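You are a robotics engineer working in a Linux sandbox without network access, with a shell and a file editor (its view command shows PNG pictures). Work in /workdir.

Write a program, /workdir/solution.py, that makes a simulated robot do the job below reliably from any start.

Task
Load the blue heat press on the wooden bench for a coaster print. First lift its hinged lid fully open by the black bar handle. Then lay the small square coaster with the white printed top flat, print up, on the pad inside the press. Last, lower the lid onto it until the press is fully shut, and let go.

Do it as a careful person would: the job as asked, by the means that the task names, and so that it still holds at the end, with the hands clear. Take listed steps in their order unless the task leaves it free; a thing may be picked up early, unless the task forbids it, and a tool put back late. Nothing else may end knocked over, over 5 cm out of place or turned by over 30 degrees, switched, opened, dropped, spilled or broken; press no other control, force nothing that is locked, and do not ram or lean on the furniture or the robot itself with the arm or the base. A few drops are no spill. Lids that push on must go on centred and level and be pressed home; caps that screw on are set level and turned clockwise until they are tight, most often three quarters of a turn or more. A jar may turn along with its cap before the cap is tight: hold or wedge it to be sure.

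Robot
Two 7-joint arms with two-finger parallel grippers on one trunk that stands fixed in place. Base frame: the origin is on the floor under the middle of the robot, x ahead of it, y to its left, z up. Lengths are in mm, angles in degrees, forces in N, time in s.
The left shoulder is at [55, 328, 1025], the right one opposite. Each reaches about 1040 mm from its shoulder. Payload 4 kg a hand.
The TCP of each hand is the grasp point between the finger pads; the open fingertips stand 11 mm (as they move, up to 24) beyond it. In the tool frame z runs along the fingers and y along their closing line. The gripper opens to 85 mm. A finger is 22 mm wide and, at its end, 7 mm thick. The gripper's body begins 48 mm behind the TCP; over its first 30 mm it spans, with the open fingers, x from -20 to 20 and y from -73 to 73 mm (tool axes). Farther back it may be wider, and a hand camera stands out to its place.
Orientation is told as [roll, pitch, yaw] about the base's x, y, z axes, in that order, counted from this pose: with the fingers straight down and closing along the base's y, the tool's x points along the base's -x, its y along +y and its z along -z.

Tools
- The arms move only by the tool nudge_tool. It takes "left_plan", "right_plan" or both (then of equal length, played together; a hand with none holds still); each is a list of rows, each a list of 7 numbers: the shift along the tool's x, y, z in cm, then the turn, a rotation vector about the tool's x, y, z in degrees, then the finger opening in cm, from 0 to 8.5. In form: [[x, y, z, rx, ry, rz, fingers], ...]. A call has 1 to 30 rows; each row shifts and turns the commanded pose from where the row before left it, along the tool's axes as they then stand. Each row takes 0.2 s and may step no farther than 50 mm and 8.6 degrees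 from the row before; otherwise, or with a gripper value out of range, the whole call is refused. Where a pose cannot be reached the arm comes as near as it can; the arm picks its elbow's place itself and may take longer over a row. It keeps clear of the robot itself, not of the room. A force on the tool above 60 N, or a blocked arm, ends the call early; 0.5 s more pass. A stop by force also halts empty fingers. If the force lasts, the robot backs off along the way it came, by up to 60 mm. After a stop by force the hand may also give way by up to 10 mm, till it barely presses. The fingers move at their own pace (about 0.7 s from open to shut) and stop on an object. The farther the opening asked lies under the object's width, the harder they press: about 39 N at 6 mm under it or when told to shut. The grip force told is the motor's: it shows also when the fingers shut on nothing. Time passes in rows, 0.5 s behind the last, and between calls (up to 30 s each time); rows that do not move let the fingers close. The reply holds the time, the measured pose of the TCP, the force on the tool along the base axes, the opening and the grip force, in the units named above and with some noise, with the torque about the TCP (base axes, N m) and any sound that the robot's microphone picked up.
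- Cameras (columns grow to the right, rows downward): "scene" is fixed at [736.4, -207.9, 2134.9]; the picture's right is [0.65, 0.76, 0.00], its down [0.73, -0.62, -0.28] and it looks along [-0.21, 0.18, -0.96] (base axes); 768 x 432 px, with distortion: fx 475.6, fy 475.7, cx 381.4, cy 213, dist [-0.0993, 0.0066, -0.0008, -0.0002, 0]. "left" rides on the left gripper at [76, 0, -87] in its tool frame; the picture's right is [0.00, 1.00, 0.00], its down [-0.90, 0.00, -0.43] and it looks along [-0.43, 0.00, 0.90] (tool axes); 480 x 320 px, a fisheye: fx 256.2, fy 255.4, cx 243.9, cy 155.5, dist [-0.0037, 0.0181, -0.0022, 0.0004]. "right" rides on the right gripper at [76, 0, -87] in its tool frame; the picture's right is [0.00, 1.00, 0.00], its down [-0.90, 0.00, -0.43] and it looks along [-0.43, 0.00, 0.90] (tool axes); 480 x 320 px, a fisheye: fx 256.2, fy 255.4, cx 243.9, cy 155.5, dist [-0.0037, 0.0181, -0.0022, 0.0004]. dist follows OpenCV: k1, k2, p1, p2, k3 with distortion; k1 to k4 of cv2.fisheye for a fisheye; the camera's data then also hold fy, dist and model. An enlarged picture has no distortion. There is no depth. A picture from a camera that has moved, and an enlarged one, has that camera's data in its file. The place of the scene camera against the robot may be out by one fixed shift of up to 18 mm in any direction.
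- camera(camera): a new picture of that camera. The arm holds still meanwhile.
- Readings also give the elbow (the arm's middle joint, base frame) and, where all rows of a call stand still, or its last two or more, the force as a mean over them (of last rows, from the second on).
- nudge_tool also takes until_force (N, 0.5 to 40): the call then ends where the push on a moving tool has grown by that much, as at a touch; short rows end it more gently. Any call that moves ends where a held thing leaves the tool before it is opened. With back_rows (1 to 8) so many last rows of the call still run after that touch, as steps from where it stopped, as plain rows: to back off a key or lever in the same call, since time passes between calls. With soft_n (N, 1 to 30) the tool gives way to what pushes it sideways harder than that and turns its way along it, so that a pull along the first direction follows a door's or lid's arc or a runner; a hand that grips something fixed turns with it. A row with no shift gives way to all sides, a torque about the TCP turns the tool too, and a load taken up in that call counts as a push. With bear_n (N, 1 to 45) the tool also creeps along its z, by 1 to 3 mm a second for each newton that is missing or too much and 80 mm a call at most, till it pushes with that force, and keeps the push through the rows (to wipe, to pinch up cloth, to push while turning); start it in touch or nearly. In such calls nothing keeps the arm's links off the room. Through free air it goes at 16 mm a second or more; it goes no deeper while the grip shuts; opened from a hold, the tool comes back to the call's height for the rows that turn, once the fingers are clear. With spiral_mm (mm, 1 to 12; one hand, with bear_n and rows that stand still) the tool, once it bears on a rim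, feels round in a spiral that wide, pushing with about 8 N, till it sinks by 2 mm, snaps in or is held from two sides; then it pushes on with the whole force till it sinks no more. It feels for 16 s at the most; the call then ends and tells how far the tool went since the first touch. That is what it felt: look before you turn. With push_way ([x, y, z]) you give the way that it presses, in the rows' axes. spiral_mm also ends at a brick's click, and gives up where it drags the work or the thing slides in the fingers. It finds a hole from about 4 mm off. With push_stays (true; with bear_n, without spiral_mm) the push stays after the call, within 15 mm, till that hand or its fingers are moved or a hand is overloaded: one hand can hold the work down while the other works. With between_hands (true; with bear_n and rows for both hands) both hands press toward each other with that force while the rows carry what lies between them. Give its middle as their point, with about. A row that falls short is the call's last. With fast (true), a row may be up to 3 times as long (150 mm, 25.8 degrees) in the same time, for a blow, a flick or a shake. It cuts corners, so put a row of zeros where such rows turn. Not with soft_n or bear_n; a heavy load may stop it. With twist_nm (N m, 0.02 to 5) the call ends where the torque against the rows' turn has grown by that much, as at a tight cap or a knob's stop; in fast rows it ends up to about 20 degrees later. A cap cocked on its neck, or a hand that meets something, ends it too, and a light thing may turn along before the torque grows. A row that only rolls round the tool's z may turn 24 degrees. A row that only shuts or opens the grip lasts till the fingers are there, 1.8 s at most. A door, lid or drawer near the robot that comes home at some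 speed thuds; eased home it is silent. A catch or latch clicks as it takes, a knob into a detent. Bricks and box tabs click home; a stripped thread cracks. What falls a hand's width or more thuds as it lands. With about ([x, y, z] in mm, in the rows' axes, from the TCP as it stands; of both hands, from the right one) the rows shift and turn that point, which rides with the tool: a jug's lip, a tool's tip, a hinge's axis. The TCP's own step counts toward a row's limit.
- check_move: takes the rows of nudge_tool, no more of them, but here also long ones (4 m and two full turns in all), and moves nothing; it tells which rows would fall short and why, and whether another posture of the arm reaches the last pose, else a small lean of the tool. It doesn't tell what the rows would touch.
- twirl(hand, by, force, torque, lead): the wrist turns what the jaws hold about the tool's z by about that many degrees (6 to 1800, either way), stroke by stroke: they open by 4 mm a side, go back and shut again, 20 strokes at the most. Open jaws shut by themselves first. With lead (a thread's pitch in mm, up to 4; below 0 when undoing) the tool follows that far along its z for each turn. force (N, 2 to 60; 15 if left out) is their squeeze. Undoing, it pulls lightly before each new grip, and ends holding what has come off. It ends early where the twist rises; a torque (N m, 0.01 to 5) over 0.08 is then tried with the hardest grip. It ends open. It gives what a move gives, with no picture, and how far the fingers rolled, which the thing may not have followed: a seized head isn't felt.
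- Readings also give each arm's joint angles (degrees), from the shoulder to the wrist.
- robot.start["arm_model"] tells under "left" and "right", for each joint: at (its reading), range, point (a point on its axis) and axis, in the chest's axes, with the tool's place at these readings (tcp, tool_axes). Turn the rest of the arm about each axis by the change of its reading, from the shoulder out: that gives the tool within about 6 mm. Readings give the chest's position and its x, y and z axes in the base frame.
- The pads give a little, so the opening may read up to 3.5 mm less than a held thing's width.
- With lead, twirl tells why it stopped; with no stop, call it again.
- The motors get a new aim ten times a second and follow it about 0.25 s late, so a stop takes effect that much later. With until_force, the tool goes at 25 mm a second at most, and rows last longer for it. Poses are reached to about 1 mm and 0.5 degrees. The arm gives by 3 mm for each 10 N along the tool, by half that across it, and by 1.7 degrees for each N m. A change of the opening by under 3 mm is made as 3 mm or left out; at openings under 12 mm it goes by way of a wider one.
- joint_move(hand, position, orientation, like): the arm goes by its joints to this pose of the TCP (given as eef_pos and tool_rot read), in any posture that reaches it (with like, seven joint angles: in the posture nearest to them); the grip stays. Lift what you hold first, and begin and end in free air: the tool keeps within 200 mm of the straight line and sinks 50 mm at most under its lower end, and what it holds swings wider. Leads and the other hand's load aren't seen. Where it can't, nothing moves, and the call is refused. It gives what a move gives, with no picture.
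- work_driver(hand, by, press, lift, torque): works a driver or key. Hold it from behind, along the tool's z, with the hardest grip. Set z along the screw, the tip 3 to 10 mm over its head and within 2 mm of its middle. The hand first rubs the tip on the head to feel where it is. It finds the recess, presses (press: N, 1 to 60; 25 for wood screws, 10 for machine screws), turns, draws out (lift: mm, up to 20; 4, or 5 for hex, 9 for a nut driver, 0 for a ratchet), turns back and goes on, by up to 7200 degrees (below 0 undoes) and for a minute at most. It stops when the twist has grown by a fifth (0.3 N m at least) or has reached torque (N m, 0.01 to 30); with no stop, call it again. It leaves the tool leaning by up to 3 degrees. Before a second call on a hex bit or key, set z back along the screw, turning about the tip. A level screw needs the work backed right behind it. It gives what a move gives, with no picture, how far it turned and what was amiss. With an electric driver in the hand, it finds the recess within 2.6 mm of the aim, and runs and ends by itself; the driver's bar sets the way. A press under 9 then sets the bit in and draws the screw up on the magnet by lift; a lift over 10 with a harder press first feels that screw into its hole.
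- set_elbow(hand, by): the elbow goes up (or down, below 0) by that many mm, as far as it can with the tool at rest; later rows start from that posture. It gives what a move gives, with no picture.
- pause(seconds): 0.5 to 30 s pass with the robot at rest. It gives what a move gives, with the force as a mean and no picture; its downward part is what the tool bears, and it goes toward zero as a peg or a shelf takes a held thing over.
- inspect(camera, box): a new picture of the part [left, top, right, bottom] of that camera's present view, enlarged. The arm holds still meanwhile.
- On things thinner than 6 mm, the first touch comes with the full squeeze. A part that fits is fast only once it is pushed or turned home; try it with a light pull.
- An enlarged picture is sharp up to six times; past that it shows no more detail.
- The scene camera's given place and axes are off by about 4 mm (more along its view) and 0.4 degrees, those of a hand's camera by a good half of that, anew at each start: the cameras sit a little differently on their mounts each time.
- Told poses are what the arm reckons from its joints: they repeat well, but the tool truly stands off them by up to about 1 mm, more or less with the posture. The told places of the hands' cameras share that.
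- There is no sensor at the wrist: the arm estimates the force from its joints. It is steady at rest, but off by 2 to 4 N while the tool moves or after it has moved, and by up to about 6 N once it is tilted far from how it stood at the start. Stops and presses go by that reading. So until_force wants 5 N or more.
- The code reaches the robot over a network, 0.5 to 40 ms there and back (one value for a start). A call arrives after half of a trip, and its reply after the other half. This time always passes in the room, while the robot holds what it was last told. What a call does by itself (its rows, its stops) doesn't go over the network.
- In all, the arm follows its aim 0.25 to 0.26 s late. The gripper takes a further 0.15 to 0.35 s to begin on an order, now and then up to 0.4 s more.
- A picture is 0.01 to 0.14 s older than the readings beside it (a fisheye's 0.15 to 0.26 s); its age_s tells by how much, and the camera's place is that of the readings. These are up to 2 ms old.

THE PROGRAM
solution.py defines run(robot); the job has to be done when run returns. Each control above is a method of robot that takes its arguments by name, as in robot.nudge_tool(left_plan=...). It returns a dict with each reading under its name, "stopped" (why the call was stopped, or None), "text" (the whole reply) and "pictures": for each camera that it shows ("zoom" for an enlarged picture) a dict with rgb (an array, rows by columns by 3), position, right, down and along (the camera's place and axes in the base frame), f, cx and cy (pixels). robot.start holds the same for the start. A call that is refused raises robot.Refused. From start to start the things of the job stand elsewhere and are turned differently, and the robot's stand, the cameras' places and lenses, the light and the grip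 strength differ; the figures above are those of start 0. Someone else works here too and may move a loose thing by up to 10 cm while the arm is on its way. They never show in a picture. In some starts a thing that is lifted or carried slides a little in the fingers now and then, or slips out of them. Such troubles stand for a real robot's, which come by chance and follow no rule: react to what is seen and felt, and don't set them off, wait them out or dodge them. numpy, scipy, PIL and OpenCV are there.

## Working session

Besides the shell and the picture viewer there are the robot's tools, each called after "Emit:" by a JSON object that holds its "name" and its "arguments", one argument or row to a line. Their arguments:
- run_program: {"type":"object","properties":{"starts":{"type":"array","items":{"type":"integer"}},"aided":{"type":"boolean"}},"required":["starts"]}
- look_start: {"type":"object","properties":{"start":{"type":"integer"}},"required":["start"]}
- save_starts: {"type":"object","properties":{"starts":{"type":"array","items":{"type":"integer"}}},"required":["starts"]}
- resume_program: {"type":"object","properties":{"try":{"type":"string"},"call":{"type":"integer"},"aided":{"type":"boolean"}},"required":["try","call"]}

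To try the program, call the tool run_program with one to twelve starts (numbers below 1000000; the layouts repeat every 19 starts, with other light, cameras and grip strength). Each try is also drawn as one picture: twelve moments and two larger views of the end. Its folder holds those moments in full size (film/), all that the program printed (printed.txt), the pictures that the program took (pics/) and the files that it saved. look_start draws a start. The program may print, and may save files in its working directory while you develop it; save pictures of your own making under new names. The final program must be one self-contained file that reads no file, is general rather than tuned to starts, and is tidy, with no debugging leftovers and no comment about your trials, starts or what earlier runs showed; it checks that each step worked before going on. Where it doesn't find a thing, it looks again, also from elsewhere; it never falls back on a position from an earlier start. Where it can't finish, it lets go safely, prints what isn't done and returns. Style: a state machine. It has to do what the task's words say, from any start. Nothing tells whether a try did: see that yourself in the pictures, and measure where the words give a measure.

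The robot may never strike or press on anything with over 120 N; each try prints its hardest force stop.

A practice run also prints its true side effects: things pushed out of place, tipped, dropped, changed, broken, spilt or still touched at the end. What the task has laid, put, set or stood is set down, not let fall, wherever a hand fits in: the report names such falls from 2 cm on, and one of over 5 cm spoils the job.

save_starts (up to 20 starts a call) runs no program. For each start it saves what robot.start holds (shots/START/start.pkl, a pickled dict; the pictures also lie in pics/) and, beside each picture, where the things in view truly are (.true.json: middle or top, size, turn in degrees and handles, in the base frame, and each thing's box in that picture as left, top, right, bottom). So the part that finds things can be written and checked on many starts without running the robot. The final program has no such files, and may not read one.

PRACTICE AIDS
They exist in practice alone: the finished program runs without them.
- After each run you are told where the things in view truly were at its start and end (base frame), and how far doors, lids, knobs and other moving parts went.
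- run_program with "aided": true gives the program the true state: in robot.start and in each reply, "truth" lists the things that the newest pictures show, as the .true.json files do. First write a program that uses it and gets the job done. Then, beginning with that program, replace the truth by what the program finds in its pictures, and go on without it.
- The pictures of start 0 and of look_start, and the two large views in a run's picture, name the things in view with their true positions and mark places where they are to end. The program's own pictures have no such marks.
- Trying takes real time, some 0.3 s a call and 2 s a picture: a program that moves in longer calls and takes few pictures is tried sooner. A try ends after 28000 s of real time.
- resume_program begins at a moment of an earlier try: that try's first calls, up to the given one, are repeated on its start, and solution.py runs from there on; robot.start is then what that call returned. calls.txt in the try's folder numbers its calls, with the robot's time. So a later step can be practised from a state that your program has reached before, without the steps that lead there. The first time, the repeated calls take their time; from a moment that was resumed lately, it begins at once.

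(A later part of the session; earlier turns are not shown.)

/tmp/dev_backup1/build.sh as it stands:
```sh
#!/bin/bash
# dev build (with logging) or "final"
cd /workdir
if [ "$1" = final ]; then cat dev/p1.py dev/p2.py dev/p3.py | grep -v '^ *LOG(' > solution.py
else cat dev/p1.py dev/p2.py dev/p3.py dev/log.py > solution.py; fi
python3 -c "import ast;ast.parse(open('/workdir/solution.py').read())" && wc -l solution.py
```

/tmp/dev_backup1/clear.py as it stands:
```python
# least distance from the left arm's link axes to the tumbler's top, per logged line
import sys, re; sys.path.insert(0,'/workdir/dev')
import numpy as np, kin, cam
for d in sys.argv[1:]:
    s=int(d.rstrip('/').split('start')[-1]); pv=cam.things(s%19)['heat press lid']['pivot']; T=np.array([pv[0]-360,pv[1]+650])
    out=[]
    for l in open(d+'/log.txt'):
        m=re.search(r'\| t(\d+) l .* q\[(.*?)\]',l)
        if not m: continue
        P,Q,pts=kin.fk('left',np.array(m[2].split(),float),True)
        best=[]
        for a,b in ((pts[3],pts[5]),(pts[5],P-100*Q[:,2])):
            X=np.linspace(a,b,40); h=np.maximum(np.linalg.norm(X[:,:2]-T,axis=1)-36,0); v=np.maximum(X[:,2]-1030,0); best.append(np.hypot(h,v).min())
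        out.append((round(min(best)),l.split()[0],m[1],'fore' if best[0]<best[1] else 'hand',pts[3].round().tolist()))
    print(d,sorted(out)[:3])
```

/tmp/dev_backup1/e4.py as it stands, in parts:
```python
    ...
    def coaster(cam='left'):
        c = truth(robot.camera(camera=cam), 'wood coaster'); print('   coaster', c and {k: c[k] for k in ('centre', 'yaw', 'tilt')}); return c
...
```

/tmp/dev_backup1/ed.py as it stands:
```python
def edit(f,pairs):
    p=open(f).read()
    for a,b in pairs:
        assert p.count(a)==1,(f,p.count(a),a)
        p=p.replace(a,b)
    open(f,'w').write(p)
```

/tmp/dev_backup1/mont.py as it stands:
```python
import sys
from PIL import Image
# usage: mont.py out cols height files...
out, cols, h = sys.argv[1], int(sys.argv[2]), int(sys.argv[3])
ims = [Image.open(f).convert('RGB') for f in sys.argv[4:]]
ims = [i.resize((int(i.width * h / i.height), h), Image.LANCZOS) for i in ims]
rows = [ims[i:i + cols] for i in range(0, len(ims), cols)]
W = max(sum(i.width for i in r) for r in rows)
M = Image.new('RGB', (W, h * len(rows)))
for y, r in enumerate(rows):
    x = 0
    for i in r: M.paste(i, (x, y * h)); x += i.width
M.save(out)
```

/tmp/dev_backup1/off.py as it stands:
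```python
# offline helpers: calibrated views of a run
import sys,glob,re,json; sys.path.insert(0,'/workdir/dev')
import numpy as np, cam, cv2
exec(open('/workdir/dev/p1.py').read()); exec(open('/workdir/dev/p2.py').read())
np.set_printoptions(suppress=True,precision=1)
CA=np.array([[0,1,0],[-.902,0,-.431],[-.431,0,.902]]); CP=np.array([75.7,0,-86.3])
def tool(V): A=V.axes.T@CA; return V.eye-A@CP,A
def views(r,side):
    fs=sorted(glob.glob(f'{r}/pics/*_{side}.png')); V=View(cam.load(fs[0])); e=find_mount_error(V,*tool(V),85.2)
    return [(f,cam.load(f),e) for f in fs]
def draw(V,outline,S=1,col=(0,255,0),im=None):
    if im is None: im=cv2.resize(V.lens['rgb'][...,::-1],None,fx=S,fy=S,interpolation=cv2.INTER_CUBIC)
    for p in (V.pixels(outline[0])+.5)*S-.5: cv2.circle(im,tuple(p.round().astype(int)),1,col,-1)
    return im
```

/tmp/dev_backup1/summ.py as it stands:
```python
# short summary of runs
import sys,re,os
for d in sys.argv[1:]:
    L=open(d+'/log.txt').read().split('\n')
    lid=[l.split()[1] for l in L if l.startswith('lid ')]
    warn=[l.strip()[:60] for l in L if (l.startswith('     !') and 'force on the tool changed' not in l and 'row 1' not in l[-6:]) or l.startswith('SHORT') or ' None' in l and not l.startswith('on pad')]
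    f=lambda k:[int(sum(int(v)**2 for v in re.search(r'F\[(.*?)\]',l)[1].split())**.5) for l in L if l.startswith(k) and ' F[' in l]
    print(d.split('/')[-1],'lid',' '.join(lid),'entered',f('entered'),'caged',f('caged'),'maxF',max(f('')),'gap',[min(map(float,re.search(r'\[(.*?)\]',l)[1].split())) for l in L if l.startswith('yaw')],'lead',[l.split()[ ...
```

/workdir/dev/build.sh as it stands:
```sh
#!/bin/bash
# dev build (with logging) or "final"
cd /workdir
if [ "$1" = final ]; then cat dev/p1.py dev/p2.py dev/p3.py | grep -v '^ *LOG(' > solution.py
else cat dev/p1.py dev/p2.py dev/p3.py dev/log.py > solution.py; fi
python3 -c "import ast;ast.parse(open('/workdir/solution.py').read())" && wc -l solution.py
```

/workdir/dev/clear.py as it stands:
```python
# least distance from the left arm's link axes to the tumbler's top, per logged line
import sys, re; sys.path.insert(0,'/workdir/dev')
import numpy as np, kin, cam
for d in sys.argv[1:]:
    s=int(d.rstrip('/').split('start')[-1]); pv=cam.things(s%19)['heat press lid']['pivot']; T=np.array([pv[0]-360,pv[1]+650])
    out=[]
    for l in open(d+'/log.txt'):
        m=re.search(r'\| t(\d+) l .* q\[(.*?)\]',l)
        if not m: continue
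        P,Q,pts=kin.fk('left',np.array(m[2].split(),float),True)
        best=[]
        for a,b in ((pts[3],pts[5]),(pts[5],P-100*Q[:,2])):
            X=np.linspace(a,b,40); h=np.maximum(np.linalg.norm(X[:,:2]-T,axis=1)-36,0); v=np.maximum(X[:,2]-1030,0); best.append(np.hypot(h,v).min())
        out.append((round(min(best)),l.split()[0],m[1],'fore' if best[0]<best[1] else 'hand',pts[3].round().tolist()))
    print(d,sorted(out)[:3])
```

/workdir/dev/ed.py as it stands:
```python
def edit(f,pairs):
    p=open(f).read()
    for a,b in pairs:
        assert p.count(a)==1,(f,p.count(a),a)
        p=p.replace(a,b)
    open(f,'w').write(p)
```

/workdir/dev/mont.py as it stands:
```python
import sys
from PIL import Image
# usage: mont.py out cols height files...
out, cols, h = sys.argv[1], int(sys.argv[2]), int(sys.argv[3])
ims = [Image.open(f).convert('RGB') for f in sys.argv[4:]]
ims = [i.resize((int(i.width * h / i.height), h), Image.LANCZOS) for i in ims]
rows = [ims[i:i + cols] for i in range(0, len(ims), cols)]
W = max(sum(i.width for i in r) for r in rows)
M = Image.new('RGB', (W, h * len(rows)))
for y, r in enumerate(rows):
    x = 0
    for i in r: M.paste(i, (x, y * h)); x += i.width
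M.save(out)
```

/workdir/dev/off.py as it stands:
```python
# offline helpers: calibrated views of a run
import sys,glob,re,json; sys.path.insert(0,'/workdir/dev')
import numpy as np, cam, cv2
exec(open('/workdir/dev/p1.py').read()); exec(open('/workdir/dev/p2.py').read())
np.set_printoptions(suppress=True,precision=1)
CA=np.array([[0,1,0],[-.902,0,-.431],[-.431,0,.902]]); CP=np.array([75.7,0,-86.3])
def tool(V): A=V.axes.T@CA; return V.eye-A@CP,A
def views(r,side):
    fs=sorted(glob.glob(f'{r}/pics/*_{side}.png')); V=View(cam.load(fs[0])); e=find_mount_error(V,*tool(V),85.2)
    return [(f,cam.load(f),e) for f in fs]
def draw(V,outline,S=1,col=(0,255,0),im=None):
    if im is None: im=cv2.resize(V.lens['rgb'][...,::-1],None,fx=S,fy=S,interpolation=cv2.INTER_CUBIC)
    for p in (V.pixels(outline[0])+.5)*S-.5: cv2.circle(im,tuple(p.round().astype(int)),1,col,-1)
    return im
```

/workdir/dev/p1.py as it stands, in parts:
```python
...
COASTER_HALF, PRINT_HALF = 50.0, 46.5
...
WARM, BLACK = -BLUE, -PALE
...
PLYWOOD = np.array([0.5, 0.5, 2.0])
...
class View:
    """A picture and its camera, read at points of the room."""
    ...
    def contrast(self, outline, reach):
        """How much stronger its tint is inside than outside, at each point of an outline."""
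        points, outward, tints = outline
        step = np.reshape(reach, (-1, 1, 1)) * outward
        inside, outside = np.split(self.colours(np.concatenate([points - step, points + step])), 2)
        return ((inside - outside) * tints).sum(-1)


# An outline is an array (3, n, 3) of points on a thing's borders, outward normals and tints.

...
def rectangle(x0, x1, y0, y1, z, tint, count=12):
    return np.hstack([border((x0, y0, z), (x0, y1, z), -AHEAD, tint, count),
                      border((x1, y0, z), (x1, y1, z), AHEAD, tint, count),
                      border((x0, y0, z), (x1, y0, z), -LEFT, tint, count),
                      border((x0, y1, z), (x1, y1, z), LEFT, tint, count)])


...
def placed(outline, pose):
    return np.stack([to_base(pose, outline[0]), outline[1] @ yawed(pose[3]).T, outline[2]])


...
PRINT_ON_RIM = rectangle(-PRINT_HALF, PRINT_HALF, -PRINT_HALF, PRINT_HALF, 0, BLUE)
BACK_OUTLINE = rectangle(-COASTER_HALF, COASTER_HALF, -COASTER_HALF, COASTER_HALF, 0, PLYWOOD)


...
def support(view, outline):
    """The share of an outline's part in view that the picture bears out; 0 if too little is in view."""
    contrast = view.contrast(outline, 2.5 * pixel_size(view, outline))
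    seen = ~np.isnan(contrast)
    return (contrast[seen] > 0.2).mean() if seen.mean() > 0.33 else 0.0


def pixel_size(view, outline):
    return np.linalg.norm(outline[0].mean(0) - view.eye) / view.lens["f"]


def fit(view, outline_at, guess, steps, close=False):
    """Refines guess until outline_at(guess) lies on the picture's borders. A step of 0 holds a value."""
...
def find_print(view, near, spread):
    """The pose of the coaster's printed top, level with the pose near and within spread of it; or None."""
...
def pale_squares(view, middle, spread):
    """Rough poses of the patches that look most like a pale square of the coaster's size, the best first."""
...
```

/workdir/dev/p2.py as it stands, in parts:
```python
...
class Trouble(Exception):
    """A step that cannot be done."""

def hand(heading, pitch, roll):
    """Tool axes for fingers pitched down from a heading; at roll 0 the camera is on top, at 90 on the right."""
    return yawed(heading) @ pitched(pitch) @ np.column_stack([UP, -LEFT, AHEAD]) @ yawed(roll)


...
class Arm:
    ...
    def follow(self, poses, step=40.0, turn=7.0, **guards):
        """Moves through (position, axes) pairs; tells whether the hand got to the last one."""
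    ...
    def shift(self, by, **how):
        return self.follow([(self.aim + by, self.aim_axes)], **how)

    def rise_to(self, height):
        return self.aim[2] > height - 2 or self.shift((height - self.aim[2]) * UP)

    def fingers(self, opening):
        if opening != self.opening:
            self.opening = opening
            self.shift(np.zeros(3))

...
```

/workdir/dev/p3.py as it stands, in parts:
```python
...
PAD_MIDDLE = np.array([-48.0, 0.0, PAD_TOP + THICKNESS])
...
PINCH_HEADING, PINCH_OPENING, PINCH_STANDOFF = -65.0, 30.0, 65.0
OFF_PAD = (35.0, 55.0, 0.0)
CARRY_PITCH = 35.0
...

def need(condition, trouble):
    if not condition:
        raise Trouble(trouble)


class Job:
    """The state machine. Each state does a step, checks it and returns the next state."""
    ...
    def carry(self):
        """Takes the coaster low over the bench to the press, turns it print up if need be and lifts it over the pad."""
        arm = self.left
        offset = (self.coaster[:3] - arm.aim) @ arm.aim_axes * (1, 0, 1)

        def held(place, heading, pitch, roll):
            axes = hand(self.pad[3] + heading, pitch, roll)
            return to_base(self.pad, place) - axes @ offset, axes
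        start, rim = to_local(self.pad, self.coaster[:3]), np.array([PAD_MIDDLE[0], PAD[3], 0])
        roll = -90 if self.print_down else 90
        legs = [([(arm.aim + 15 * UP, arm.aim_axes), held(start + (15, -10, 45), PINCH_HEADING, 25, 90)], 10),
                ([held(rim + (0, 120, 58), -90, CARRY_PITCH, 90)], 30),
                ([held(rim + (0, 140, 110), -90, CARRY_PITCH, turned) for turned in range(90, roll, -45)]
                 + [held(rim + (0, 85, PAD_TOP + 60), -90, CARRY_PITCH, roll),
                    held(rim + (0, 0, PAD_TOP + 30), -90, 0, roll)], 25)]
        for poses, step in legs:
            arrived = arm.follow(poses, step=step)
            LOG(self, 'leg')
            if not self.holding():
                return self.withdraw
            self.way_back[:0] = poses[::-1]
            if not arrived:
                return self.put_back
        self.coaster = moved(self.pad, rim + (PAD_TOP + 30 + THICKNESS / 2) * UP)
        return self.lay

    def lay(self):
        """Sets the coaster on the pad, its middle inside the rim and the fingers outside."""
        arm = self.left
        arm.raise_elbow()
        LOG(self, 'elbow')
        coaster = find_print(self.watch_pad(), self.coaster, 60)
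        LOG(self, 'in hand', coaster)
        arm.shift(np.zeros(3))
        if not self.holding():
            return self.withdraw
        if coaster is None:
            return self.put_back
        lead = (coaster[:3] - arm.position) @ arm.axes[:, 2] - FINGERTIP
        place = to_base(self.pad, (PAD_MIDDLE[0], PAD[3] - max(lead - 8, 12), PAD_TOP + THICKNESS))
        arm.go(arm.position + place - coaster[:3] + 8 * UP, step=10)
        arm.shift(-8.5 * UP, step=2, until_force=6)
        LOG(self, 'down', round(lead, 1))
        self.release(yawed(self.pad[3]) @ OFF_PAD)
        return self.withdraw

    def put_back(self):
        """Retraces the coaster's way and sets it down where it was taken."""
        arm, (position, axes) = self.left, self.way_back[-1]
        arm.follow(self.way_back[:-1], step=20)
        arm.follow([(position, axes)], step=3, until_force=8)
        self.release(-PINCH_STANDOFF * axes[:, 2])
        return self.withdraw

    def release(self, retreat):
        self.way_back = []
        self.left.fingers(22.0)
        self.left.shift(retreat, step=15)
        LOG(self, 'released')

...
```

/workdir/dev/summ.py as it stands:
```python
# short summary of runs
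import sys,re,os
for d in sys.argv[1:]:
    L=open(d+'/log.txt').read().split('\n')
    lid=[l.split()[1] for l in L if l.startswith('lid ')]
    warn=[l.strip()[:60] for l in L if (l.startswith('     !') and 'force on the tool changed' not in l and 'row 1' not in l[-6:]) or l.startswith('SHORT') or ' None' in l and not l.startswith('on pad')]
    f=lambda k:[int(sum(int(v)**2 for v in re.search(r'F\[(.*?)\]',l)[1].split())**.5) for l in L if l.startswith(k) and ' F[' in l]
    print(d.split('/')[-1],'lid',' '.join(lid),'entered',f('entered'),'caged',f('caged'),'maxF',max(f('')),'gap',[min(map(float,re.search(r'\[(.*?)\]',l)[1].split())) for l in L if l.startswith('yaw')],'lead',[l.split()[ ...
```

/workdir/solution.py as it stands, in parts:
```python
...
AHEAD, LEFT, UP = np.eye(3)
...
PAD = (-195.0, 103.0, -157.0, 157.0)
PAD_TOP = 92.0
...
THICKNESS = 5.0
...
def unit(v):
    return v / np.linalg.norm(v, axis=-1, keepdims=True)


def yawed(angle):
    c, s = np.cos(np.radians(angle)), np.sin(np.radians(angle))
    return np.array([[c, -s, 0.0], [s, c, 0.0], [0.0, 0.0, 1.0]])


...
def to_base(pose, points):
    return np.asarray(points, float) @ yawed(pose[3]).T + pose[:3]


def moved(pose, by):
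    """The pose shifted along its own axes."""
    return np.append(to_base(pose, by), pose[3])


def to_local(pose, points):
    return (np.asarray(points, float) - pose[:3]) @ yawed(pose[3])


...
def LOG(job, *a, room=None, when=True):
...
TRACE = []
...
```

```bash
cd /workdir; python3 - <<'E'
import sys; sys.path.insert(0,'dev')
from ed import edit
edit('dev/p2.py',[('''        return self.aim[2] > height - 2 or self.shift((height - self.aim[2]) * UP)
''','''        risen = any(self.aim[2] > height - 5 or self.shift((height - self.aim[2]) * UP) for _ in range(3))
        need(risen, f"the {self.side} hand cannot rise")
'''),
('''def hand(heading''','''def need(condition, trouble):
    if not condition:
        raise Trouble(trouble)


def hand(heading'''),
])
edit('dev/p3.py',[('''def need(condition, trouble):
    if not condition:
        raise Trouble(trouble)


''',''),
('''held(rim + (0, 0, PAD_TOP + 30), -90, 0, roll)]''','''held(OVER_RIM, -90, 0, roll)]'''),
('''moved(self.pad, rim + (PAD_TOP + 30 + THICKNESS / 2) * UP)''','''moved(self.pad, OVER_RIM + THICKNESS / 2 * UP)'''),
('''OFF_PAD = (35.0, 55.0, 0.0)''','''OVER_RIM = np.array([PAD_MIDDLE[0], PAD[3] - 12, PAD_TOP + 40])'''),
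('''        self.release(yawed(self.pad[3]) @ OFF_PAD)
''','''        self.release()
'''),
('''        self.release(-PINCH_STANDOFF * axes[:, 2])
''','''        self.release()
'''),
('''    def release(self, retreat):
        self.way_back = []
        self.left.fingers(22.0)
        self.left.shift(retreat, step=15)
''','''    def release(self):
        """Opens the fingers and draws them off the coaster, lifting the wrist clear of what stands behind."""
        arm, along = self.left, self.left.aim_axes[:, 2]
        self.way_back = []
        arm.fingers(24.0)
        tilt = Rotation.from_rotvec(12 * unit(np.cross(UP, along)), degrees=True).as_matrix()
        arm.follow([(arm.aim - PINCH_STANDOFF * along + 4 * UP, tilt @ arm.aim_axes)], step=12)
'''),
])
E
cat > dev/drop.py <<'E'


# practice only: lets the coaster fall on the first carry, to exercise the recovery
_carry = Job.carry
def carry(self):
    if self.__dict__.get('_did'): return _carry(self)
    self._did = True
    arm = self.left
    seed = int(self.robot.start['pictures']['scene']['rgb'].astype(np.int64).sum()) + SALT
    rng = np.random.default_rng(seed)
    mode = MODES[seed % len(MODES)]
    offset = (self.coaster[:3] - arm.aim) @ arm.aim_axes * (1, 0, 1)
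    def held(place, heading, pitch, roll):
        axes = hand(self.pad[3] + heading, pitch, roll)
        return to_base(self.pad, place) - axes @ offset, axes
    start, rim = to_local(self.pad, self.coaster[:3]), np.array([PAD_MIDDLE[0], PAD[3], 0])
    roll = -90 if 'flip' in mode else 90
    poses = [(arm.aim + 15 * UP, arm.aim_axes), held(start + (15, -10, 45), PINCH_HEADING, 25, 90)]
    arm.follow(poses, step=10)
    poses = [held(rim + (0, 120, 58), -90, CARRY_PITCH, 90)] + [held(rim + (0, 140, 110), -90, CARRY_PITCH, t) for t in range(90, roll - 1, -45)]
    if 'flat' in mode: poses.append(held(rim + (rng.uniform(-120, 0), rng.uniform(130, 170), 58), -80, CARRY_PITCH, roll))
    else:
        a = held(rim + (0, 85, PAD_TOP + 60), -90, CARRY_PITCH, roll); s = rng.uniform(*SHARE)
        poses += [a, held((1 - s) * (rim + (0, 85, PAD_TOP + 60)) + s * OVER_RIM, -90, (1 - s) * CARRY_PITCH, roll)]
        mode += '%.2f' % s
    arm.follow(poses, step=30)
    arm.fingers(85.0)
    arm.shift(-60 * arm.aim_axes[:, 2], step=30)
    LOG(self, 'EMULATED', mode); TRACE.append('<' + mode + '>')
    return self.withdraw
Job.carry = carry
E
dev/build.sh; (echo "MODES=['flipflat']; SALT=0; SHARE=(0,1)"; cat dev/drop.py) >> solution.py
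```

```text
1063 solution.py
```

Emit:
{"name": "run_program", "arguments": {
  "starts": [15],
  "aided": true
}}

```text
start 15: the program ran to its end; ended at 104 s after 50 calls; force stops 0; side effects: coaster was dropped, not set down; wood coaster was let fall 9 cm into its place; picture: runs/023_start15/film.png
truly, at the start (base frame, mm): heat press lid middle [712.0, -250.0, 1024.0], turned to -0.0 degrees (shut 0.0, open 60.0); wood coaster middle [506.0, 228.0, 902.0], turned 24.0 degrees; steel tumbler middle [560.0, 400.0, 965.0], turned 0.0 degrees; heat press power switch middle [503.0, -130.0, 948.0], turned to -20.0 degrees (shut -20.0, open 20.0); heat press middle [750.0, -250.0, 975.0], turned -90.0 degrees; tumbler press power switch middle [763.0, 445.0, 959.0], turned to -20.0 degrees (shut -20.0, open 20.0); steel tumbler middle [560.0, 700.0, 965.0], turned 0.0 degrees
truly, at the end (base frame, mm): heat press lid middle [794.0, -250.0, 1218.0], turned to 60.0 degrees (shut 0.0, open 60.0); wood coaster middle [648.0, 81.0, 902.0], turned 1.0 degrees; heat press pad top [700.0, -250.0, 992.0], turned -90.0 degrees; heat press power switch middle [503.0, -130.0, 948.0], turned to -20.0 degrees (shut -20.0, open 20.0); steel tumbler middle [560.0, 400.0, 965.0], turned 0.0 degrees; tumbler press power switch middle [763.0, 445.0, 959.0], turned to -20.0 degrees (shut -20.0, open 20.0); heat press middle [750.0, -250.0, 975.0], turned -90.0 degrees; tumbler press middle [840.0, 532.0, 975.0], turned -90.0 degrees
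truly, parts that move: heat press lid turns from 0 (shut) to 60 (open) degrees: -0 at the start, -0 to 60 on the way, 60 at the end; heat press power switch turns from -20 (shut) to 20 (open) degrees: -20 at the start, -20 to -20 on the way, -20 at the end; tumbler press power switch turns from -20 (shut) to 20 (open) degrees: -20 at the start, -20 to -20 on the way, -20 at the end; resin cabinet top drawer slides from 0 (shut) to 380 (open) mm: 0 at the start, 0 to 0 on the way, 0 at the end
Not done: lay the coaster on the pad, shut the lid (the left hand cannot rise).
get_ready locate_press measure_hinge open_lid check_pad survey inspect slide inspect pinch carry <flipflat> withdraw
```

```bash
cd /workdir; sed -n '/^carry/,$p' runs/023_start15/log.txt | cut -c1-260; tail -12 runs/023_start15/calls.txt
```

```text
carry | t93 l p[429 265 902] F[0 1 1] w4.8 q[-70 73 -36 125 -60 53 -95] 
     ! t100 left hand out of reach, approached as far as the arm can: row 15 (row 15: joint 7 at its end (1 is at the shoulder); short by 1.0 mm and 5.0 degrees)
SHORT [-24.6 5.5 -8.7] [-0.0 0.0 -102.0] | t100 l p[682 84 1042] F[-2 -1 -1] w4.8 q[15 52 39 57 -82 98 -175] 
     ! t102 left hand out of reach, approached as far as the arm can: row 2 (row 2: joint 7 at its end (1 is at the shoulder); short by 19.0 mm and 0.0 degrees)
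SHORT [-0.3 -31.4 -21.1] [-0.0 0.1 -0.1] | t102 l p[682 102 1055] F[1 -2 0] w85.1 q[15 53 46 56 -87 103 -175] 
EMULATED flipflat | t102 l p[682 102 1055] F[1 -2 0] w85.1 q[15 53 46 56 -87 103 -175] 
withdraw | t102 l p[682 102 1055] F[1 -2 0] w85.1 q[15 53 46 56 -87 103 -175] 
     ! t103 left hand out of reach, approached as far as the arm can: row 1 (row 1: joint 7 at its end (1 is at the shoulder); short by 31.0 mm and 0.0 degrees)
SHORT [-0.6 -1.2 -171.0] [0.0 0.0 0.0] | t103 l p[681 101 1059] F[-2 -2 1] w85.1 q[16 53 46 56 -87 103 -176] 
     ! t104 left hand out of reach, approached as far as the arm can: row 1 (row 1: joint 7 at its end (1 is at the shoulder); short by 31.0 mm and 0.0 degrees)
SHORT [-1.4 -0.7 -167.7] [0.2 0.0 -0.9] | t104 l p[680 100 1062] F[-2 -3 0] w85.1 q[16 52 46 56 -86 103 -175] 
     ! t104 left hand out of reach, approached as far as the arm can: row 1 (row 1: joint 7 at its end (1 is at the shoulder); short by 30.0 mm and 0.0 degrees)
SHORT [-0.2 -0.3 -163.9] [0.0 0.0 0.0] | t104 l p[680 100 1066] F[-1 -2 -1] w85.1 q[16 52 46 55 -86 103 -176] 
39 86.3 s nudge_tool
40 86.4 s camera
41 88.5 s nudge_tool
42 91.8 s nudge_tool
43 93.2 s nudge_tool
44 95.4 s nudge_tool
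45 99.7 s nudge_tool
46 101.3 s nudge_tool
47 102.2 s nudge_tool
48 103.0 s nudge_tool
49 103.7 s nudge_tool
50 104.4 s nudge_tool
```

```bash
cd /workdir; for r in runs/022_*; do grep "^leg |" $r/log.txt | sed -n '2p;5p' | cut -c1-90; done; python3 - <<'E'
import sys; sys.path.insert(0,'dev')
from ed import edit
edit('dev/p3.py',[('roll = -90 if self.print_down else 90','roll = 270 if self.print_down else 90'),('range(90, roll, -45)','range(90, roll, 45)')])
edit('dev/drop.py',[("roll = -90 if","roll = 270 if"),('range(90, roll - 1, -45)','range(90, roll + 1, 45)')])
E
dev/build.sh; (echo "MODES=['flipflat']; SALT=0; SHARE=(0,1)"; cat dev/drop.py) >> solution.py
```

```text
leg | t113 l p[633 121 985] F[-1 2 -2] w4.8 q[-21 50 -33 73 -33 64 -166] 
leg | t101 l p[681 72 986] F[-1 -1 -1] w4.8 q[-11 55 -28 61 -36 67 -171] 
leg | t104 l p[687 69 987] F[1 -2 -1] w5.2 q[-11 56 -28 58 -35 68 -172] 
leg | t96 l p[586 120 985] F[-1 0 -1] w4.8 q[-27 48 -41 84 -30 58 -165] 
leg | t157 l p[684 120 984] F[-1 -2 -1] w0.0 q[-14 54 -23 60 -38 72 -167] 
leg | t232 l p[686 10 1020] F[-1 -1 -2] w4.8 q[-12 67 -29 64 -69 73 -145] 
1063 solution.py
```

Emit:
{"name": "run_program", "arguments": {
  "starts": [15],
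  "aided": true
}}

```text
start 15: the program ran to its end; ended at 457 s after 229 calls; force stops 0; side effects: coaster tipped; picture: runs/024_start15/film.png
truly, at the start (base frame, mm): heat press lid middle [712.0, -250.0, 1024.0], turned to -0.0 degrees (shut 0.0, open 60.0); wood coaster middle [506.0, 228.0, 902.0], turned 24.0 degrees; steel tumbler middle [560.0, 400.0, 965.0], turned 0.0 degrees; heat press power switch middle [503.0, -130.0, 948.0], turned to -20.0 degrees (shut -20.0, open 20.0); heat press middle [750.0, -250.0, 975.0], turned -90.0 degrees; tumbler press power switch middle [763.0, 445.0, 959.0], turned to -20.0 degrees (shut -20.0, open 20.0); steel tumbler middle [560.0, 700.0, 965.0], turned 0.0 degrees
truly, at the end (base frame, mm): heat press lid middle [794.0, -250.0, 1218.0], turned to 60.0 degrees (shut 0.0, open 60.0); wood coaster middle [465.0, 188.0, 902.0], turned -166.0 degrees; heat press pad top [700.0, -250.0, 992.0], turned -90.0 degrees; heat press power switch middle [503.0, -130.0, 948.0], turned to -20.0 degrees (shut -20.0, open 20.0); heat press middle [750.0, -250.0, 975.0], turned -90.0 degrees; steel tumbler middle [560.0, 400.0, 965.0], turned 0.0 degrees
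truly, parts that move: heat press lid turns from 0 (shut) to 60 (open) degrees: -0 at the start, -0 to 60 on the way, 60 at the end; heat press power switch turns from -20 (shut) to 20 (open) degrees: -20 at the start, -20 to -20 on the way, -20 at the end; tumbler press power switch turns from -20 (shut) to 20 (open) degrees: -20 at the start, -20 to -20 on the way, -20 at the end; resin cabinet top drawer slides from 0 (shut) to 380 (open) mm: 0 at the start, 0 to 0 on the way, 0 at the end; tumbler press clamp turns from 0 (shut) to 100 (open) degrees: 100 at the start, 100 to 100 on the way, 100 at the end
Not done: lay the coaster on the pad, shut the lid (the step 'inspect' keeps failing).
get_ready locate_press measure_hinge open_lid check_pad survey inspect slide inspect slide inspect pinch carry <flipflat> withdraw check_pad survey find_fallen inspect slide inspect pinch withdraw check_pad survey find_fallen inspect pinch withdraw check_pad survey find_fallen inspect pinch withdraw check_pad survey find_fallen inspect pinch withdraw check_pad survey find_fallen inspect pinch withdraw check_pad survey find_fallen inspect pinch withdraw check_pad survey find_fallen inspect pinch withdraw check_pad survey find_fallen inspect pinch withdraw check_pad survey find_fallen
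```

```bash
cd /workdir; sed -n '/^EMUL/,$p' runs/024_start15/log.txt | grep "^patch\|^coaster\|^seen\|^touch\|^leg\|SHORT" | cut -c1-110 | head -22; ls runs/024_start15/pics/*left.png | head -30 | tr '\n' ' '
```

```text
patch [659.5 72.2 914.8] [666.9 66.5 904.8 16.8] | t141 l p[493 31 1188] F[-1 -2 0] w85.1 q[26 18 -29 66 29 82
coaster [667.8 66.4 904.8 16.7] | t144 l p[667 65 1095] F[-1 -3 0] w0.0 q[11 38 -31 51 22 75 -34] 
touch 904.3 | t158 l p[678 70 931] F[-2 -2 6] w0.0 q[9 44 -28 72 27 50 -40] 
coaster [667.3 66.1 904.8 16.5] | t158 l p[678 70 931] F[-2 -2 6] w0.0 q[9 44 -28 72 27 50 -40] 
leg [-128.1 78.1 -0.0] offset [18.2 1.1 0.0] | t158 l p[678 70 931] F[-2 -2 6] w0.0 q[9 44 -28 72 27 50 -40] 
coaster [547.7 139.3 904.3 23.9] | t161 l p[551 146 931] F[3 -5 6] w0.0 q[-1 26 -29 103 23 34 -40] 
leg [-82.1 49.8 -0.0] offset [11.0 3.3 0.0] | t161 l p[551 146 931] F[3 -5 6] w0.0 q[-1 26 -29 103 23 34 -40] 
coaster [465.5 188.4 904.3 13.0] | t164 l p[468 196 931] F[1 -2 5] w0.0 q[-13 16 -36 119 19 28 -35] 
coaster [462.9 189.7 904.3 13.4] | t168 l p[465 188 1095] F[3 -2 1] w0.0 q[-8 21 -41 77 13 87 -32] 
seen None | t178 l p[400 285 1042] F[2 1 -1] w30.0 q[-73 45 -34 131 -62 73 -109] 
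patch [437.4 186.0 914.3] [463.6 189.6 904.3 13.3] | t201 l p[495 30 1189] F[0 -2 -1] w85.1 q[25 18 -30 66 29 
coaster [464.0 189.2 904.3 13.5] | t204 l p[464 190 1095] F[0 -2 0] w0.0 q[-2 18 -30 78 9 86 -27] 
seen None | t214 l p[400 285 1042] F[0 -2 2] w30.0 q[-73 46 -34 131 -62 73 -109] 
patch [437.7 183.9 914.3] [463.8 188.6 904.3 13.2] | t238 l p[496 32 1189] F[0 -3 1] w84.7 q[26 18 -29 66 28 8
coaster [463.9 189.0 904.3 13.4] | t241 l p[465 188 1095] F[1 -2 1] w0.0 q[-1 18 -29 78 9 86 -27] 
seen None | t252 l p[400 285 1040] F[1 0 2] w30.0 q[-73 46 -34 131 -62 72 -108] 
patch [437.9 186.4 914.3] [464.2 189.7 904.3 13.4] | t274 l p[494 33 1190] F[1 -3 1] w84.7 q[24 18 -31 66 29 8
coaster [463.7 188.7 904.3 13.4] | t278 l p[464 188 1095] F[3 -1 -1] w0.0 q[0 18 -28 78 8 86 -27] 
seen None | t288 l p[401 285 1041] F[0 0 1] w30.0 q[-73 46 -34 131 -62 73 -108] 
patch [437.4 185.8 914.3] [463.4 190.2 904.3 13.3] | t310 l p[493 29 1190] F[1 0 2] w85.1 q[26 18 -30 66 29 83
coaster [463.9 189.1 904.3 13.3] | t313 l p[464 189 1094] F[2 -2 1] w0.0 q[-2 18 -30 78 9 86 -27] 
seen None | t323 l p[401 287 1041] F[0 -1 0] w30.0 q[-73 45 -34 130 -62 73 -108] 
runs/024_start15/pics/000_left.png runs/024_start15/pics/031_left.png runs/024_start15/pics/033_left.png runs/024_start15/pics/039_left.png runs/024_start15/pics/044_left.png runs/024_start15/pics/050_left.png runs/024_start15/pics/053_left.png runs/024_start15/pics/055_left.png runs/024_start15/pics/059_left.png runs/024_start15/pics/065_left.png runs/024_start15/pics/085_left.png runs/024_start15/pics/088_left.png runs/024_start15/pics/090_left.png runs/024_start15/pics/093_left.png runs/024_start15/pics/100_left.png runs/024_start15/pics/102_left.png runs/024_start15/pics/105_left.png runs/024_start15/pics/109_left.png runs/024_start15/pics/114_left.png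 runs/024_start15/pics/123_left.png runs/024_start15/pics/125_left.png runs/024_start15/pics/128_left.png runs/024_start15/pics/130_left.png runs/024_start15/pics/135_left.png runs/024_start15/pics/144_left.png runs/024_start15/pics/146_left.png runs/024_start15/pics/148_left.png runs/024_start15/pics/151_left.png runs/024_start15/pics/155_left.png runs/024_start15/pics/164_left.png 
```

```bash
cd /workdir/runs/024_start15/pics; python3 ../../../dev/mont.py /tmp/m.png 3 320 085_left.png 093_left.png 100_left.png 105_left.png 109_left.png 114_left.png
```

```text
(no output)
```

View /tmp/m.png

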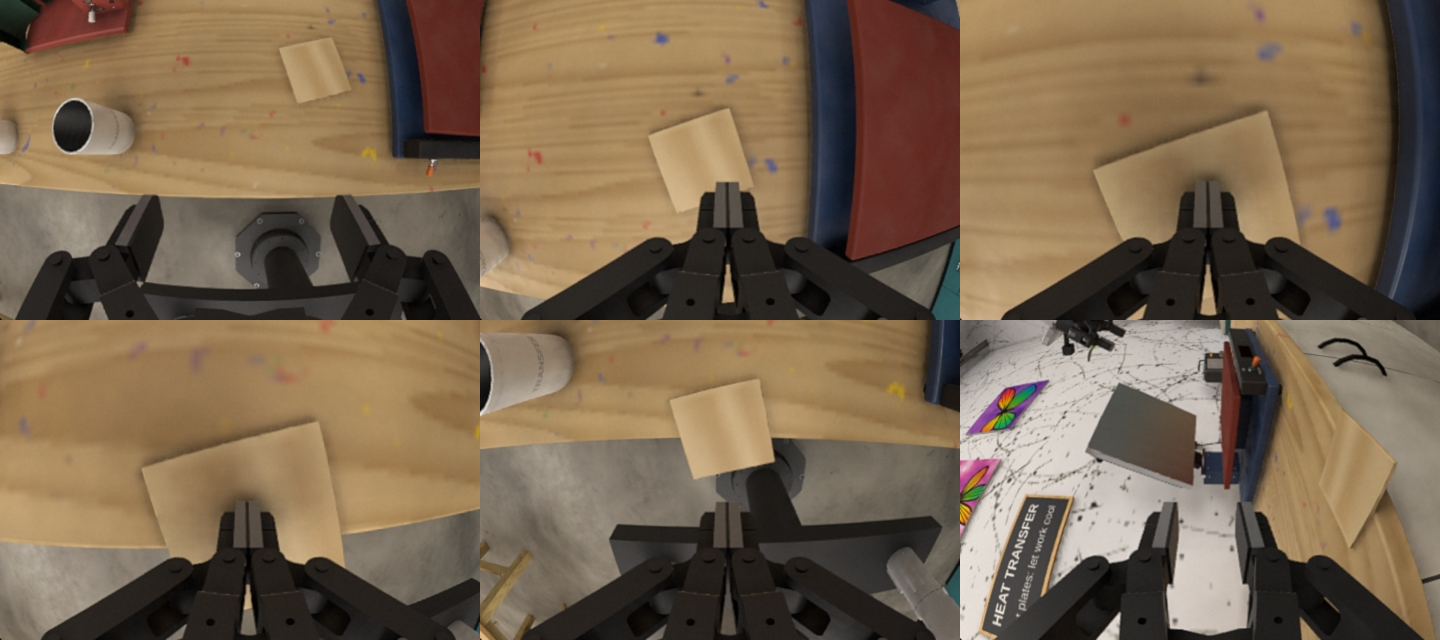

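```bash
cd /workdir; python3 - <<'E'
import sys; sys.path.insert(0,'dev')
from ed import edit
edit('dev/p1.py',[('''        points, outward, tints = outline
        step =''','''        points, outward, *tints = outline
        step ='''),
('''        return ((inside - outside) * tints).sum(-1)
''','''        return np.max([((inside - outside) * tint).sum(-1) for tint in tints], axis=0)
'''),
('# An outline is an array (3, n, 3) of points on a thing\'s borders, outward normals and tints.','# An outline stacks points on a thing\'s borders, their outward normals and their tints, one or a choice of several.'),
('outline[1] @ yawed(pose[3]).T, outline[2]])','outline[1] @ yawed(pose[3]).T, *outline[2:]])'),
('''BACK_OUTLINE = rectangle(-COASTER_HALF, COASTER_HALF, -COASTER_HALF, COASTER_HALF, 0, PLYWOOD)
''','''BACK_OUTLINE = np.stack(np.broadcast_arrays(
    *rectangle(-COASTER_HALF, COASTER_HALF, -COASTER_HALF, COASTER_HALF, 0, PLYWOOD), 1.5 * WARM))
'''),
])
E
cat > /tmp/b.py <<'E'
import sys; sys.path.insert(0,'/workdir/dev')
from off import *
import off
from multiprocessing import Pool
def cands(V,near,sp):
    out=[]
    for g in [near,*pale_squares(V,near[:3],sp)]:
        c=fit(V,lambda p: placed(off.BACK_OUTLINE,p),g,(4,4,0,4)); o=placed(off.BACK_OUTLINE,c)
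        con=V.contrast(o,2.5*pixel_size(V,o))
        out.append((round(float(support(V,o)),2),round(float((~np.isnan(con)).mean()),2),c[[0,1,3]].round().tolist()))
    return out
def work(a):
    f,pic,e,lo=a
    P,A=tool(View(pic)); rng=np.random.default_rng(1)
    if P[2]<935: k,w,near,sp='close',0,np.r_[P[0]-12,P[1]+2,905,0],40
    elif 1085<P[2]<1102: k,w,near,sp='above',0,np.r_[P[0]+3,P[1]+2,905,0],130
    elif 1035<P[2]<1050: k,w,near,sp='pinch',30,np.r_[P[0]+60,P[1]-95,905,0],40
    else: k,w,near,sp='survey',85,np.r_[P[0]+155,P[1],905,0],360
    V=View(pic,w,e)
    pr=find_print(V,near,sp)
    return f,k,pr,cands(V,near,sp)
if __name__=='__main__':
    jobs=[]
    for a in sys.argv[1:]:
        r,_,n=a.partition(':')
        jobs+=[(f,p,e,0) for f,p,e in views(r,'left')[1:int(n or 99)]]
    for f,k,pr,cs in Pool(4).map(work,jobs):
        if pr is not None: cs=[c for c in cs if np.hypot(c[2][0]-pr[0],c[2][1]-pr[1])>40]
        cs=sorted(cs,reverse=True)[:2]
        print(f[5:].replace('/pics/',':')[:-9],k,'PRINT' if pr is not None else '',cs)
E
nproc; python3 /tmp/b.py runs/024_start15:19
```

```text
2
024_start15:031 survey PRINT [(0.53, 0.98, [554.0, 425.0, 71.0]), (0.46, 1.0, [345.0, 246.0, 3.0])]
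024_start15:033 above PRINT [(0.46, 0.5, [384.0, 228.0, 3.0]), (0.42, 1.0, [508.0, 188.0, 2.0])]
024_start15:039 close PRINT [(0.42, 0.54, [510.0, 220.0, 20.0])]
024_start15:044 above PRINT [(0.38, 1.0, [440.0, 41.0, -7.0]), (0.0, 0.48, [404.0, 183.0, -1.0])]
024_start15:050 close PRINT []
024_start15:053 close PRINT []
024_start15:055 close PRINT []
024_start15:059 above PRINT [(0.33, 1.0, [385.0, 53.0, 58.0]), (0.12, 0.52, [344.0, 189.0, 4.0])]
024_start15:065 pinch PRINT [(0.42, 1.0, [423.0, 187.0, 11.0])]
024_start15:085 survey  [(1.0, 1.0, [667.0, 66.0, 17.0]), (0.53, 0.98, [554.0, 426.0, 71.0])]
024_start15:088 survey  [(0.65, 1.0, [573.0, 725.0, 4.0]), (0.62, 1.0, [659.0, 90.0, 19.0])]
024_start15:090 survey  [(1.0, 1.0, [667.0, 66.0, 17.0]), (1.0, 1.0, [667.0, 66.0, 17.0])]
024_start15:093 above  [(1.0, 0.75, [668.0, 66.0, 107.0]), (1.0, 0.75, [668.0, 66.0, 17.0])]
024_start15:100 close  [(1.0, 0.5, [667.0, 66.0, 16.0]), (0.0, 0.23, [633.0, 34.0, 76.0])]
024_start15:102 close  [(1.0, 0.54, [548.0, 139.0, 24.0]), (0.0, 0.25, [514.0, 102.0, 13.0])]
024_start15:105 close  [(1.0, 0.54, [466.0, 188.0, 13.0]), (0.24, 0.44, [457.0, 152.0, 71.0])]
024_start15:109 above  [(1.0, 1.0, [463.0, 190.0, 13.0]), (1.0, 1.0, [463.0, 190.0, 13.0])]
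024_start15:114 pinch  [(0.87, 0.96, [462.0, 191.0, 14.0])]
```

```bash
cd /workdir; dev/build.sh; (echo "MODES=['flipflat']; SALT=0; SHARE=(0,1)"; cat dev/drop.py) >> solution.py
```

```text
1064 solution.py
```

Emit:
{"name": "run_program", "arguments": {
  "starts": [15,17],
  "aided": true
}}

```text
start 15: the program ran to its end; ended at 269 s after 138 calls; force stops 0; side effects: none; picture: runs/025_start15/film.png
truly, at the start (base frame, mm): heat press lid middle [712.0, -250.0, 1024.0], turned to -0.0 degrees (shut 0.0, open 60.0); wood coaster middle [506.0, 228.0, 902.0], turned 24.0 degrees; steel tumbler middle [560.0, 400.0, 965.0], turned 0.0 degrees; heat press power switch middle [503.0, -130.0, 948.0], turned to -20.0 degrees (shut -20.0, open 20.0); heat press middle [750.0, -250.0, 975.0], turned -90.0 degrees; tumbler press power switch middle [763.0, 445.0, 959.0], turned to -20.0 degrees (shut -20.0, open 20.0); steel tumbler middle [560.0, 700.0, 965.0], turned 0.0 degrees
truly, at the end (base frame, mm): heat press lid middle [712.0, -250.0, 1025.0], turned to 0.1 degrees (shut 0.0, open 60.0); wood coaster middle [702.0, -255.0, 994.0], turned 33.0 degrees; heat press pad top [700.0, -250.0, 992.0], turned -90.0 degrees; heat press power switch middle [503.0, -130.0, 948.0], turned to -20.0 degrees (shut -20.0, open 20.0); steel tumbler middle [560.0, 400.0, 965.0], turned 0.0 degrees; heat press middle [750.0, -250.0, 975.0], turned -90.0 degrees
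truly, parts that move: heat press lid turns from 0 (shut) to 60 (open) degrees: -0 at the start, -0 to 60 on the way, 0.1 at the end; heat press power switch turns from -20 (shut) to 20 (open) degrees: -20 at the start, -20 to -20 on the way, -20 at the end; tumbler press power switch turns from -20 (shut) to 20 (open) degrees: -20 at the start, -20 to -20 on the way, -20 at the end; resin cabinet top drawer slides from 0 (shut) to 380 (open) mm: 0 at the start, 0 to 0 on the way, 0 at the end; tumbler press clamp turns from 0 (shut) to 100 (open) degrees: 100 at the start, 100 to 100 on the way, 100 at the end
Done: the coaster lies on the pad and the press is shut.
get_ready locate_press measure_hinge open_lid check_pad survey inspect slide inspect pinch carry <flipflat> withdraw check_pad survey find_fallen inspect slide inspect slide inspect pinch carry lay withdraw check_pad centre check_pad shut_lid

start 17: the program ran to its end; ended at 234 s after 120 calls; force stops 0; side effects: none; picture: runs/025_start17/film.png
truly, at the start (base frame, mm): heat press lid middle [612.0, -200.0, 1024.0], turned to -0.0 degrees (shut 0.0, open 60.0); wood coaster middle [397.0, 302.0, 902.0], turned 12.0 degrees; steel tumbler middle [460.0, 450.0, 965.0], turned 0.0 degrees; heat press power switch middle [403.0, -80.0, 948.0], turned to -20.0 degrees (shut -20.0, open 20.0); heat press middle [650.0, -200.0, 975.0], turned -90.0 degrees; tumbler press power switch middle [663.0, 495.0, 959.0], turned to -20.0 degrees (shut -20.0, open 20.0)
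truly, at the end (base frame, mm): heat press lid middle [612.0, -200.0, 1025.0], turned to 0.1 degrees (shut 0.0, open 60.0); wood coaster middle [598.0, -198.0, 994.0], turned -37.0 degrees; heat press pad top [600.0, -200.0, 992.0], turned -90.0 degrees; steel tumbler middle [460.0, 450.0, 965.0], turned 0.0 degrees; heat press power switch middle [403.0, -80.0, 948.0], turned to -20.0 degrees (shut -20.0, open 20.0); heat press middle [650.0, -200.0, 975.0], turned -90.0 degrees
truly, parts that move: heat press lid turns from 0 (shut) to 60 (open) degrees: -0 at the start, -0 to 60 on the way, 0.1 at the end; heat press power switch turns from -20 (shut) to 20 (open) degrees: -20 at the start, -20 to -20 on the way, -20 at the end; tumbler press power switch turns from -20 (shut) to 20 (open) degrees: -20 at the start, -20 to -20 on the way, -20 at the end; resin cabinet top drawer slides from 0 (shut) to 380 (open) mm: 0 at the start, 0 to 0 on the way, 0 at the end
Done: the coaster lies on the pad and the press is shut.
get_ready locate_press measure_hinge open_lid check_pad survey inspect slide inspect pinch carry <flipflat> withdraw check_pad survey inspect slide inspect pinch carry lay withdraw check_pad centre check_pad shut_lid
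```

```bash
cd /workdir; python3 dev/clear.py runs/025_*; sed -n '/^carry/,/^slide/p' runs/025_start17/log.txt | head -14| cut -c1-170; echo; sed -n '/^EMUL/,$p' runs/025_start15/log.txt | sed -n '/^pinch/,/^centre/p' | cut -c1-150;  python3 dev/summ.py runs/025_*
```

```text
runs/025_start15 [(28, 'lay', '207', 'fore', [463.0, 441.0, 1075.0]), (28, 'leg', '207', 'fore', [463.0, 441.0, 1075.0]), (92, 'down', '215', 'fore', [462.0, 314.0, 1149.0])]
runs/025_start17 [(94, 'lay', '170', 'fore', [403.0, 484.0, 1214.0]), (94, 'leg', '170', 'fore', [403.0, 484.0, 1214.0]), (116, 'released', '179', 'fore', [380.0, 369.0, 1296.0])]
carry | t91 l p[328 342 903] F[-1 1 4] w4.8 q[-93 74 -37 125 -32 58 -113] 
     ! t96 stopped in row 14 (left hand): the held thing left the tool; the commanded pose is now the measured one
EMULATED flipflat | t99 l p[591 186 1070] F[0 -2 0] w84.8 q[-31 42 -37 73 -32 76 -168] 
withdraw | t99 l p[591 186 1070] F[0 -2 0] w84.8 q[-31 42 -37 73 -32 76 -168] 
back | t103 l p[373 336 1230] F[1 -1 0] w84.8 q[-44 13 -5 82 -44 117 -150] 
check_pad | t113 l p[374 335 1280] F[1 0 -1] w84.8 q[-8 -14 -4 80 -3 89 4] 
pad [652.1 -199.3 899.5 -0.0] | t114 r p[380 -179 1251] F[0 0 0] w82.7 q[-14 -19 -36 90 2 73 -23] 
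on pad None | t114 r p[380 -179 1251] F[0 0 0] w82.7 q[-14 -19 -36 90 2 73 -23] 
survey | t114 r p[380 -179 1251] F[0 0 0] w82.7 q[-14 -19 -36 90 2 73 -23] 
edge [353.4 230.9 899.5 -0.2] coaster [578.6 65.4 904.5 -2.9] | t116 l p[397 231 1189] F[0 3 0] w84.8 q[-6 -12 -23 95 3 72 -17] 
inspect | t116 l p[397 231 1189] F[0 3 0] w84.8 q[-6 -12 -23 95 3 72 -17] 
coaster [579.5 65.2 904.5 -2.3] | t118 l p[579 65 1094] F[0 0 0] w0.0 q[16 38 -29 47 19 93 -37] 
slide | t118 l p[579 65 1094] F[0 0 0] w0.0 q[16 38 -29 47 19 93 -37] 
carry | t162 l p[327 319 902] F[0 2 4] w4.8 q[-94 77 -40 129 -32 52 -112] 

pinch | t177 l p[467 189 1095] F[1 -1 0] w0.0 q[-6 20 -36 77 11 87 -30] 
swung | t185 l p[401 286 1232] F[0 -1 0] w30.0 q[-82 15 -41 119 -71 97 -140] 
seen [460.3 191.7 904.7 -1.3] | t186 l p[400 286 1043] F[0 0 0] w30.0 q[-73 45 -34 131 -63 73 -108] 
standoff | t189 l p[401 287 902] F[0 -1 0] w30.0 q[-69 69 -27 126 -58 62 -93] 
in | t192 l p[427 227 902] F[0 -2 1] w30.0 q[-62 72 -32 130 -71 55 -84] 
carry | t194 l p[427 227 902] F[-1 -3 2] w4.8 q[-62 72 -32 130 -71 55 -84] 
leg | t196 l p[444 212 970] F[-1 0 -1] w4.8 q[-56 34 -38 133 -75 47 -116] 
leg | t198 l p[684 67 985] F[0 0 -2] w4.8 q[-9 55 -24 60 -38 68 -170] 
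leg | t207 l p[716 -56 1030] F[0 -2 0] w4.8 q[-14 84 -74 51 -21 55 11] 
lay | t207 l p[716 -56 1030] F[0 -2 0] w4.8 q[-14 84 -74 51 -21 55 11] 
     ! t210 left hand out of reach, approached as far as the arm can: row 1
elbow | t210 l p[715 -56 1031] F[-1 -1 -1] w4.8 q[3 68 -10 53 -85 79 30] 
pad [748.6 -250.5 899.7 0.1] | t211 r p[479 -231 1250] F[1 0 1] w84.7 q[-59 -14 -57 84 -12 69 -1] 
in hand [690.2 -111.2 1034.2 26.2] | t211 r p[479 -231 1250] F[1 0 1] w84.7 q[-59 -14 -57 84 -12 69 -1] 
down 31.2 | t215 l p[726 -62 994] F[-1 -1 2] w4.8 q[3 73 -10 48 -85 79 31] 
released | t218 l p[725 4 996] F[0 0 0] w23.9 q[1 65 -3 52 -78 81 26] 
withdraw | t218 l p[725 4 996] F[0 0 0] w23.9 q[1 65 -3 52 -78 81 26] 
back | t223 l p[375 337 1228] F[1 0 0] w23.9 q[-59 23 -20 92 -54 117 34] 
check_pad | t228 l p[373 336 1280] F[0 -3 -1] w23.9 q[-8 -14 -3 80 -3 89 4] 
pad [751.2 -251.3 899.7 0.1] | t228 r p[479 -231 1250] F[1 0 0] w84.7 q[-58 -15 -57 84 -12 68 -1] 
on pad [710.8 -112.3 996.7 27.7] | t228 r p[479 -231 1250] F[1 0 0] w84.7 q[-58 -15 -57 84 -12 68 -1] 
centre | t228 r p[479 -231 1250] F[1 0 0] w84.7 q[-58 -15 -57 84 -12 68 -1] 
025_start15 lid 0.04 60.25 60.69 0.05 entered [2, 3] caged [2, 5] maxF 6 gap [76.9, 79.0, 154.0] lead ['31.2'] legs 4 ['edge [454.9 179.5 899.9 -0.1] coaster None | t126 l p[494 17', 'edge [454.3 449.5 899.9 -0.2] coaster None | t129 l p[489 44', 'edge [454.1 29.5 899.9 -0.2] coaster None | t134 l p[493 31 ', 'coaster None | t153 l p[550 144 931] F[2 -3 2] w0.0 q[-1 26 ']
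025_start17 lid 0.13 60.13 60.25 0.11 entered [1, 1] caged [4, 4] maxF 6 gap [52.9, 19.0] lead ['32.7'] legs 4 ['! t96 stopped in row 14 (left hand): the held thing left the']
```

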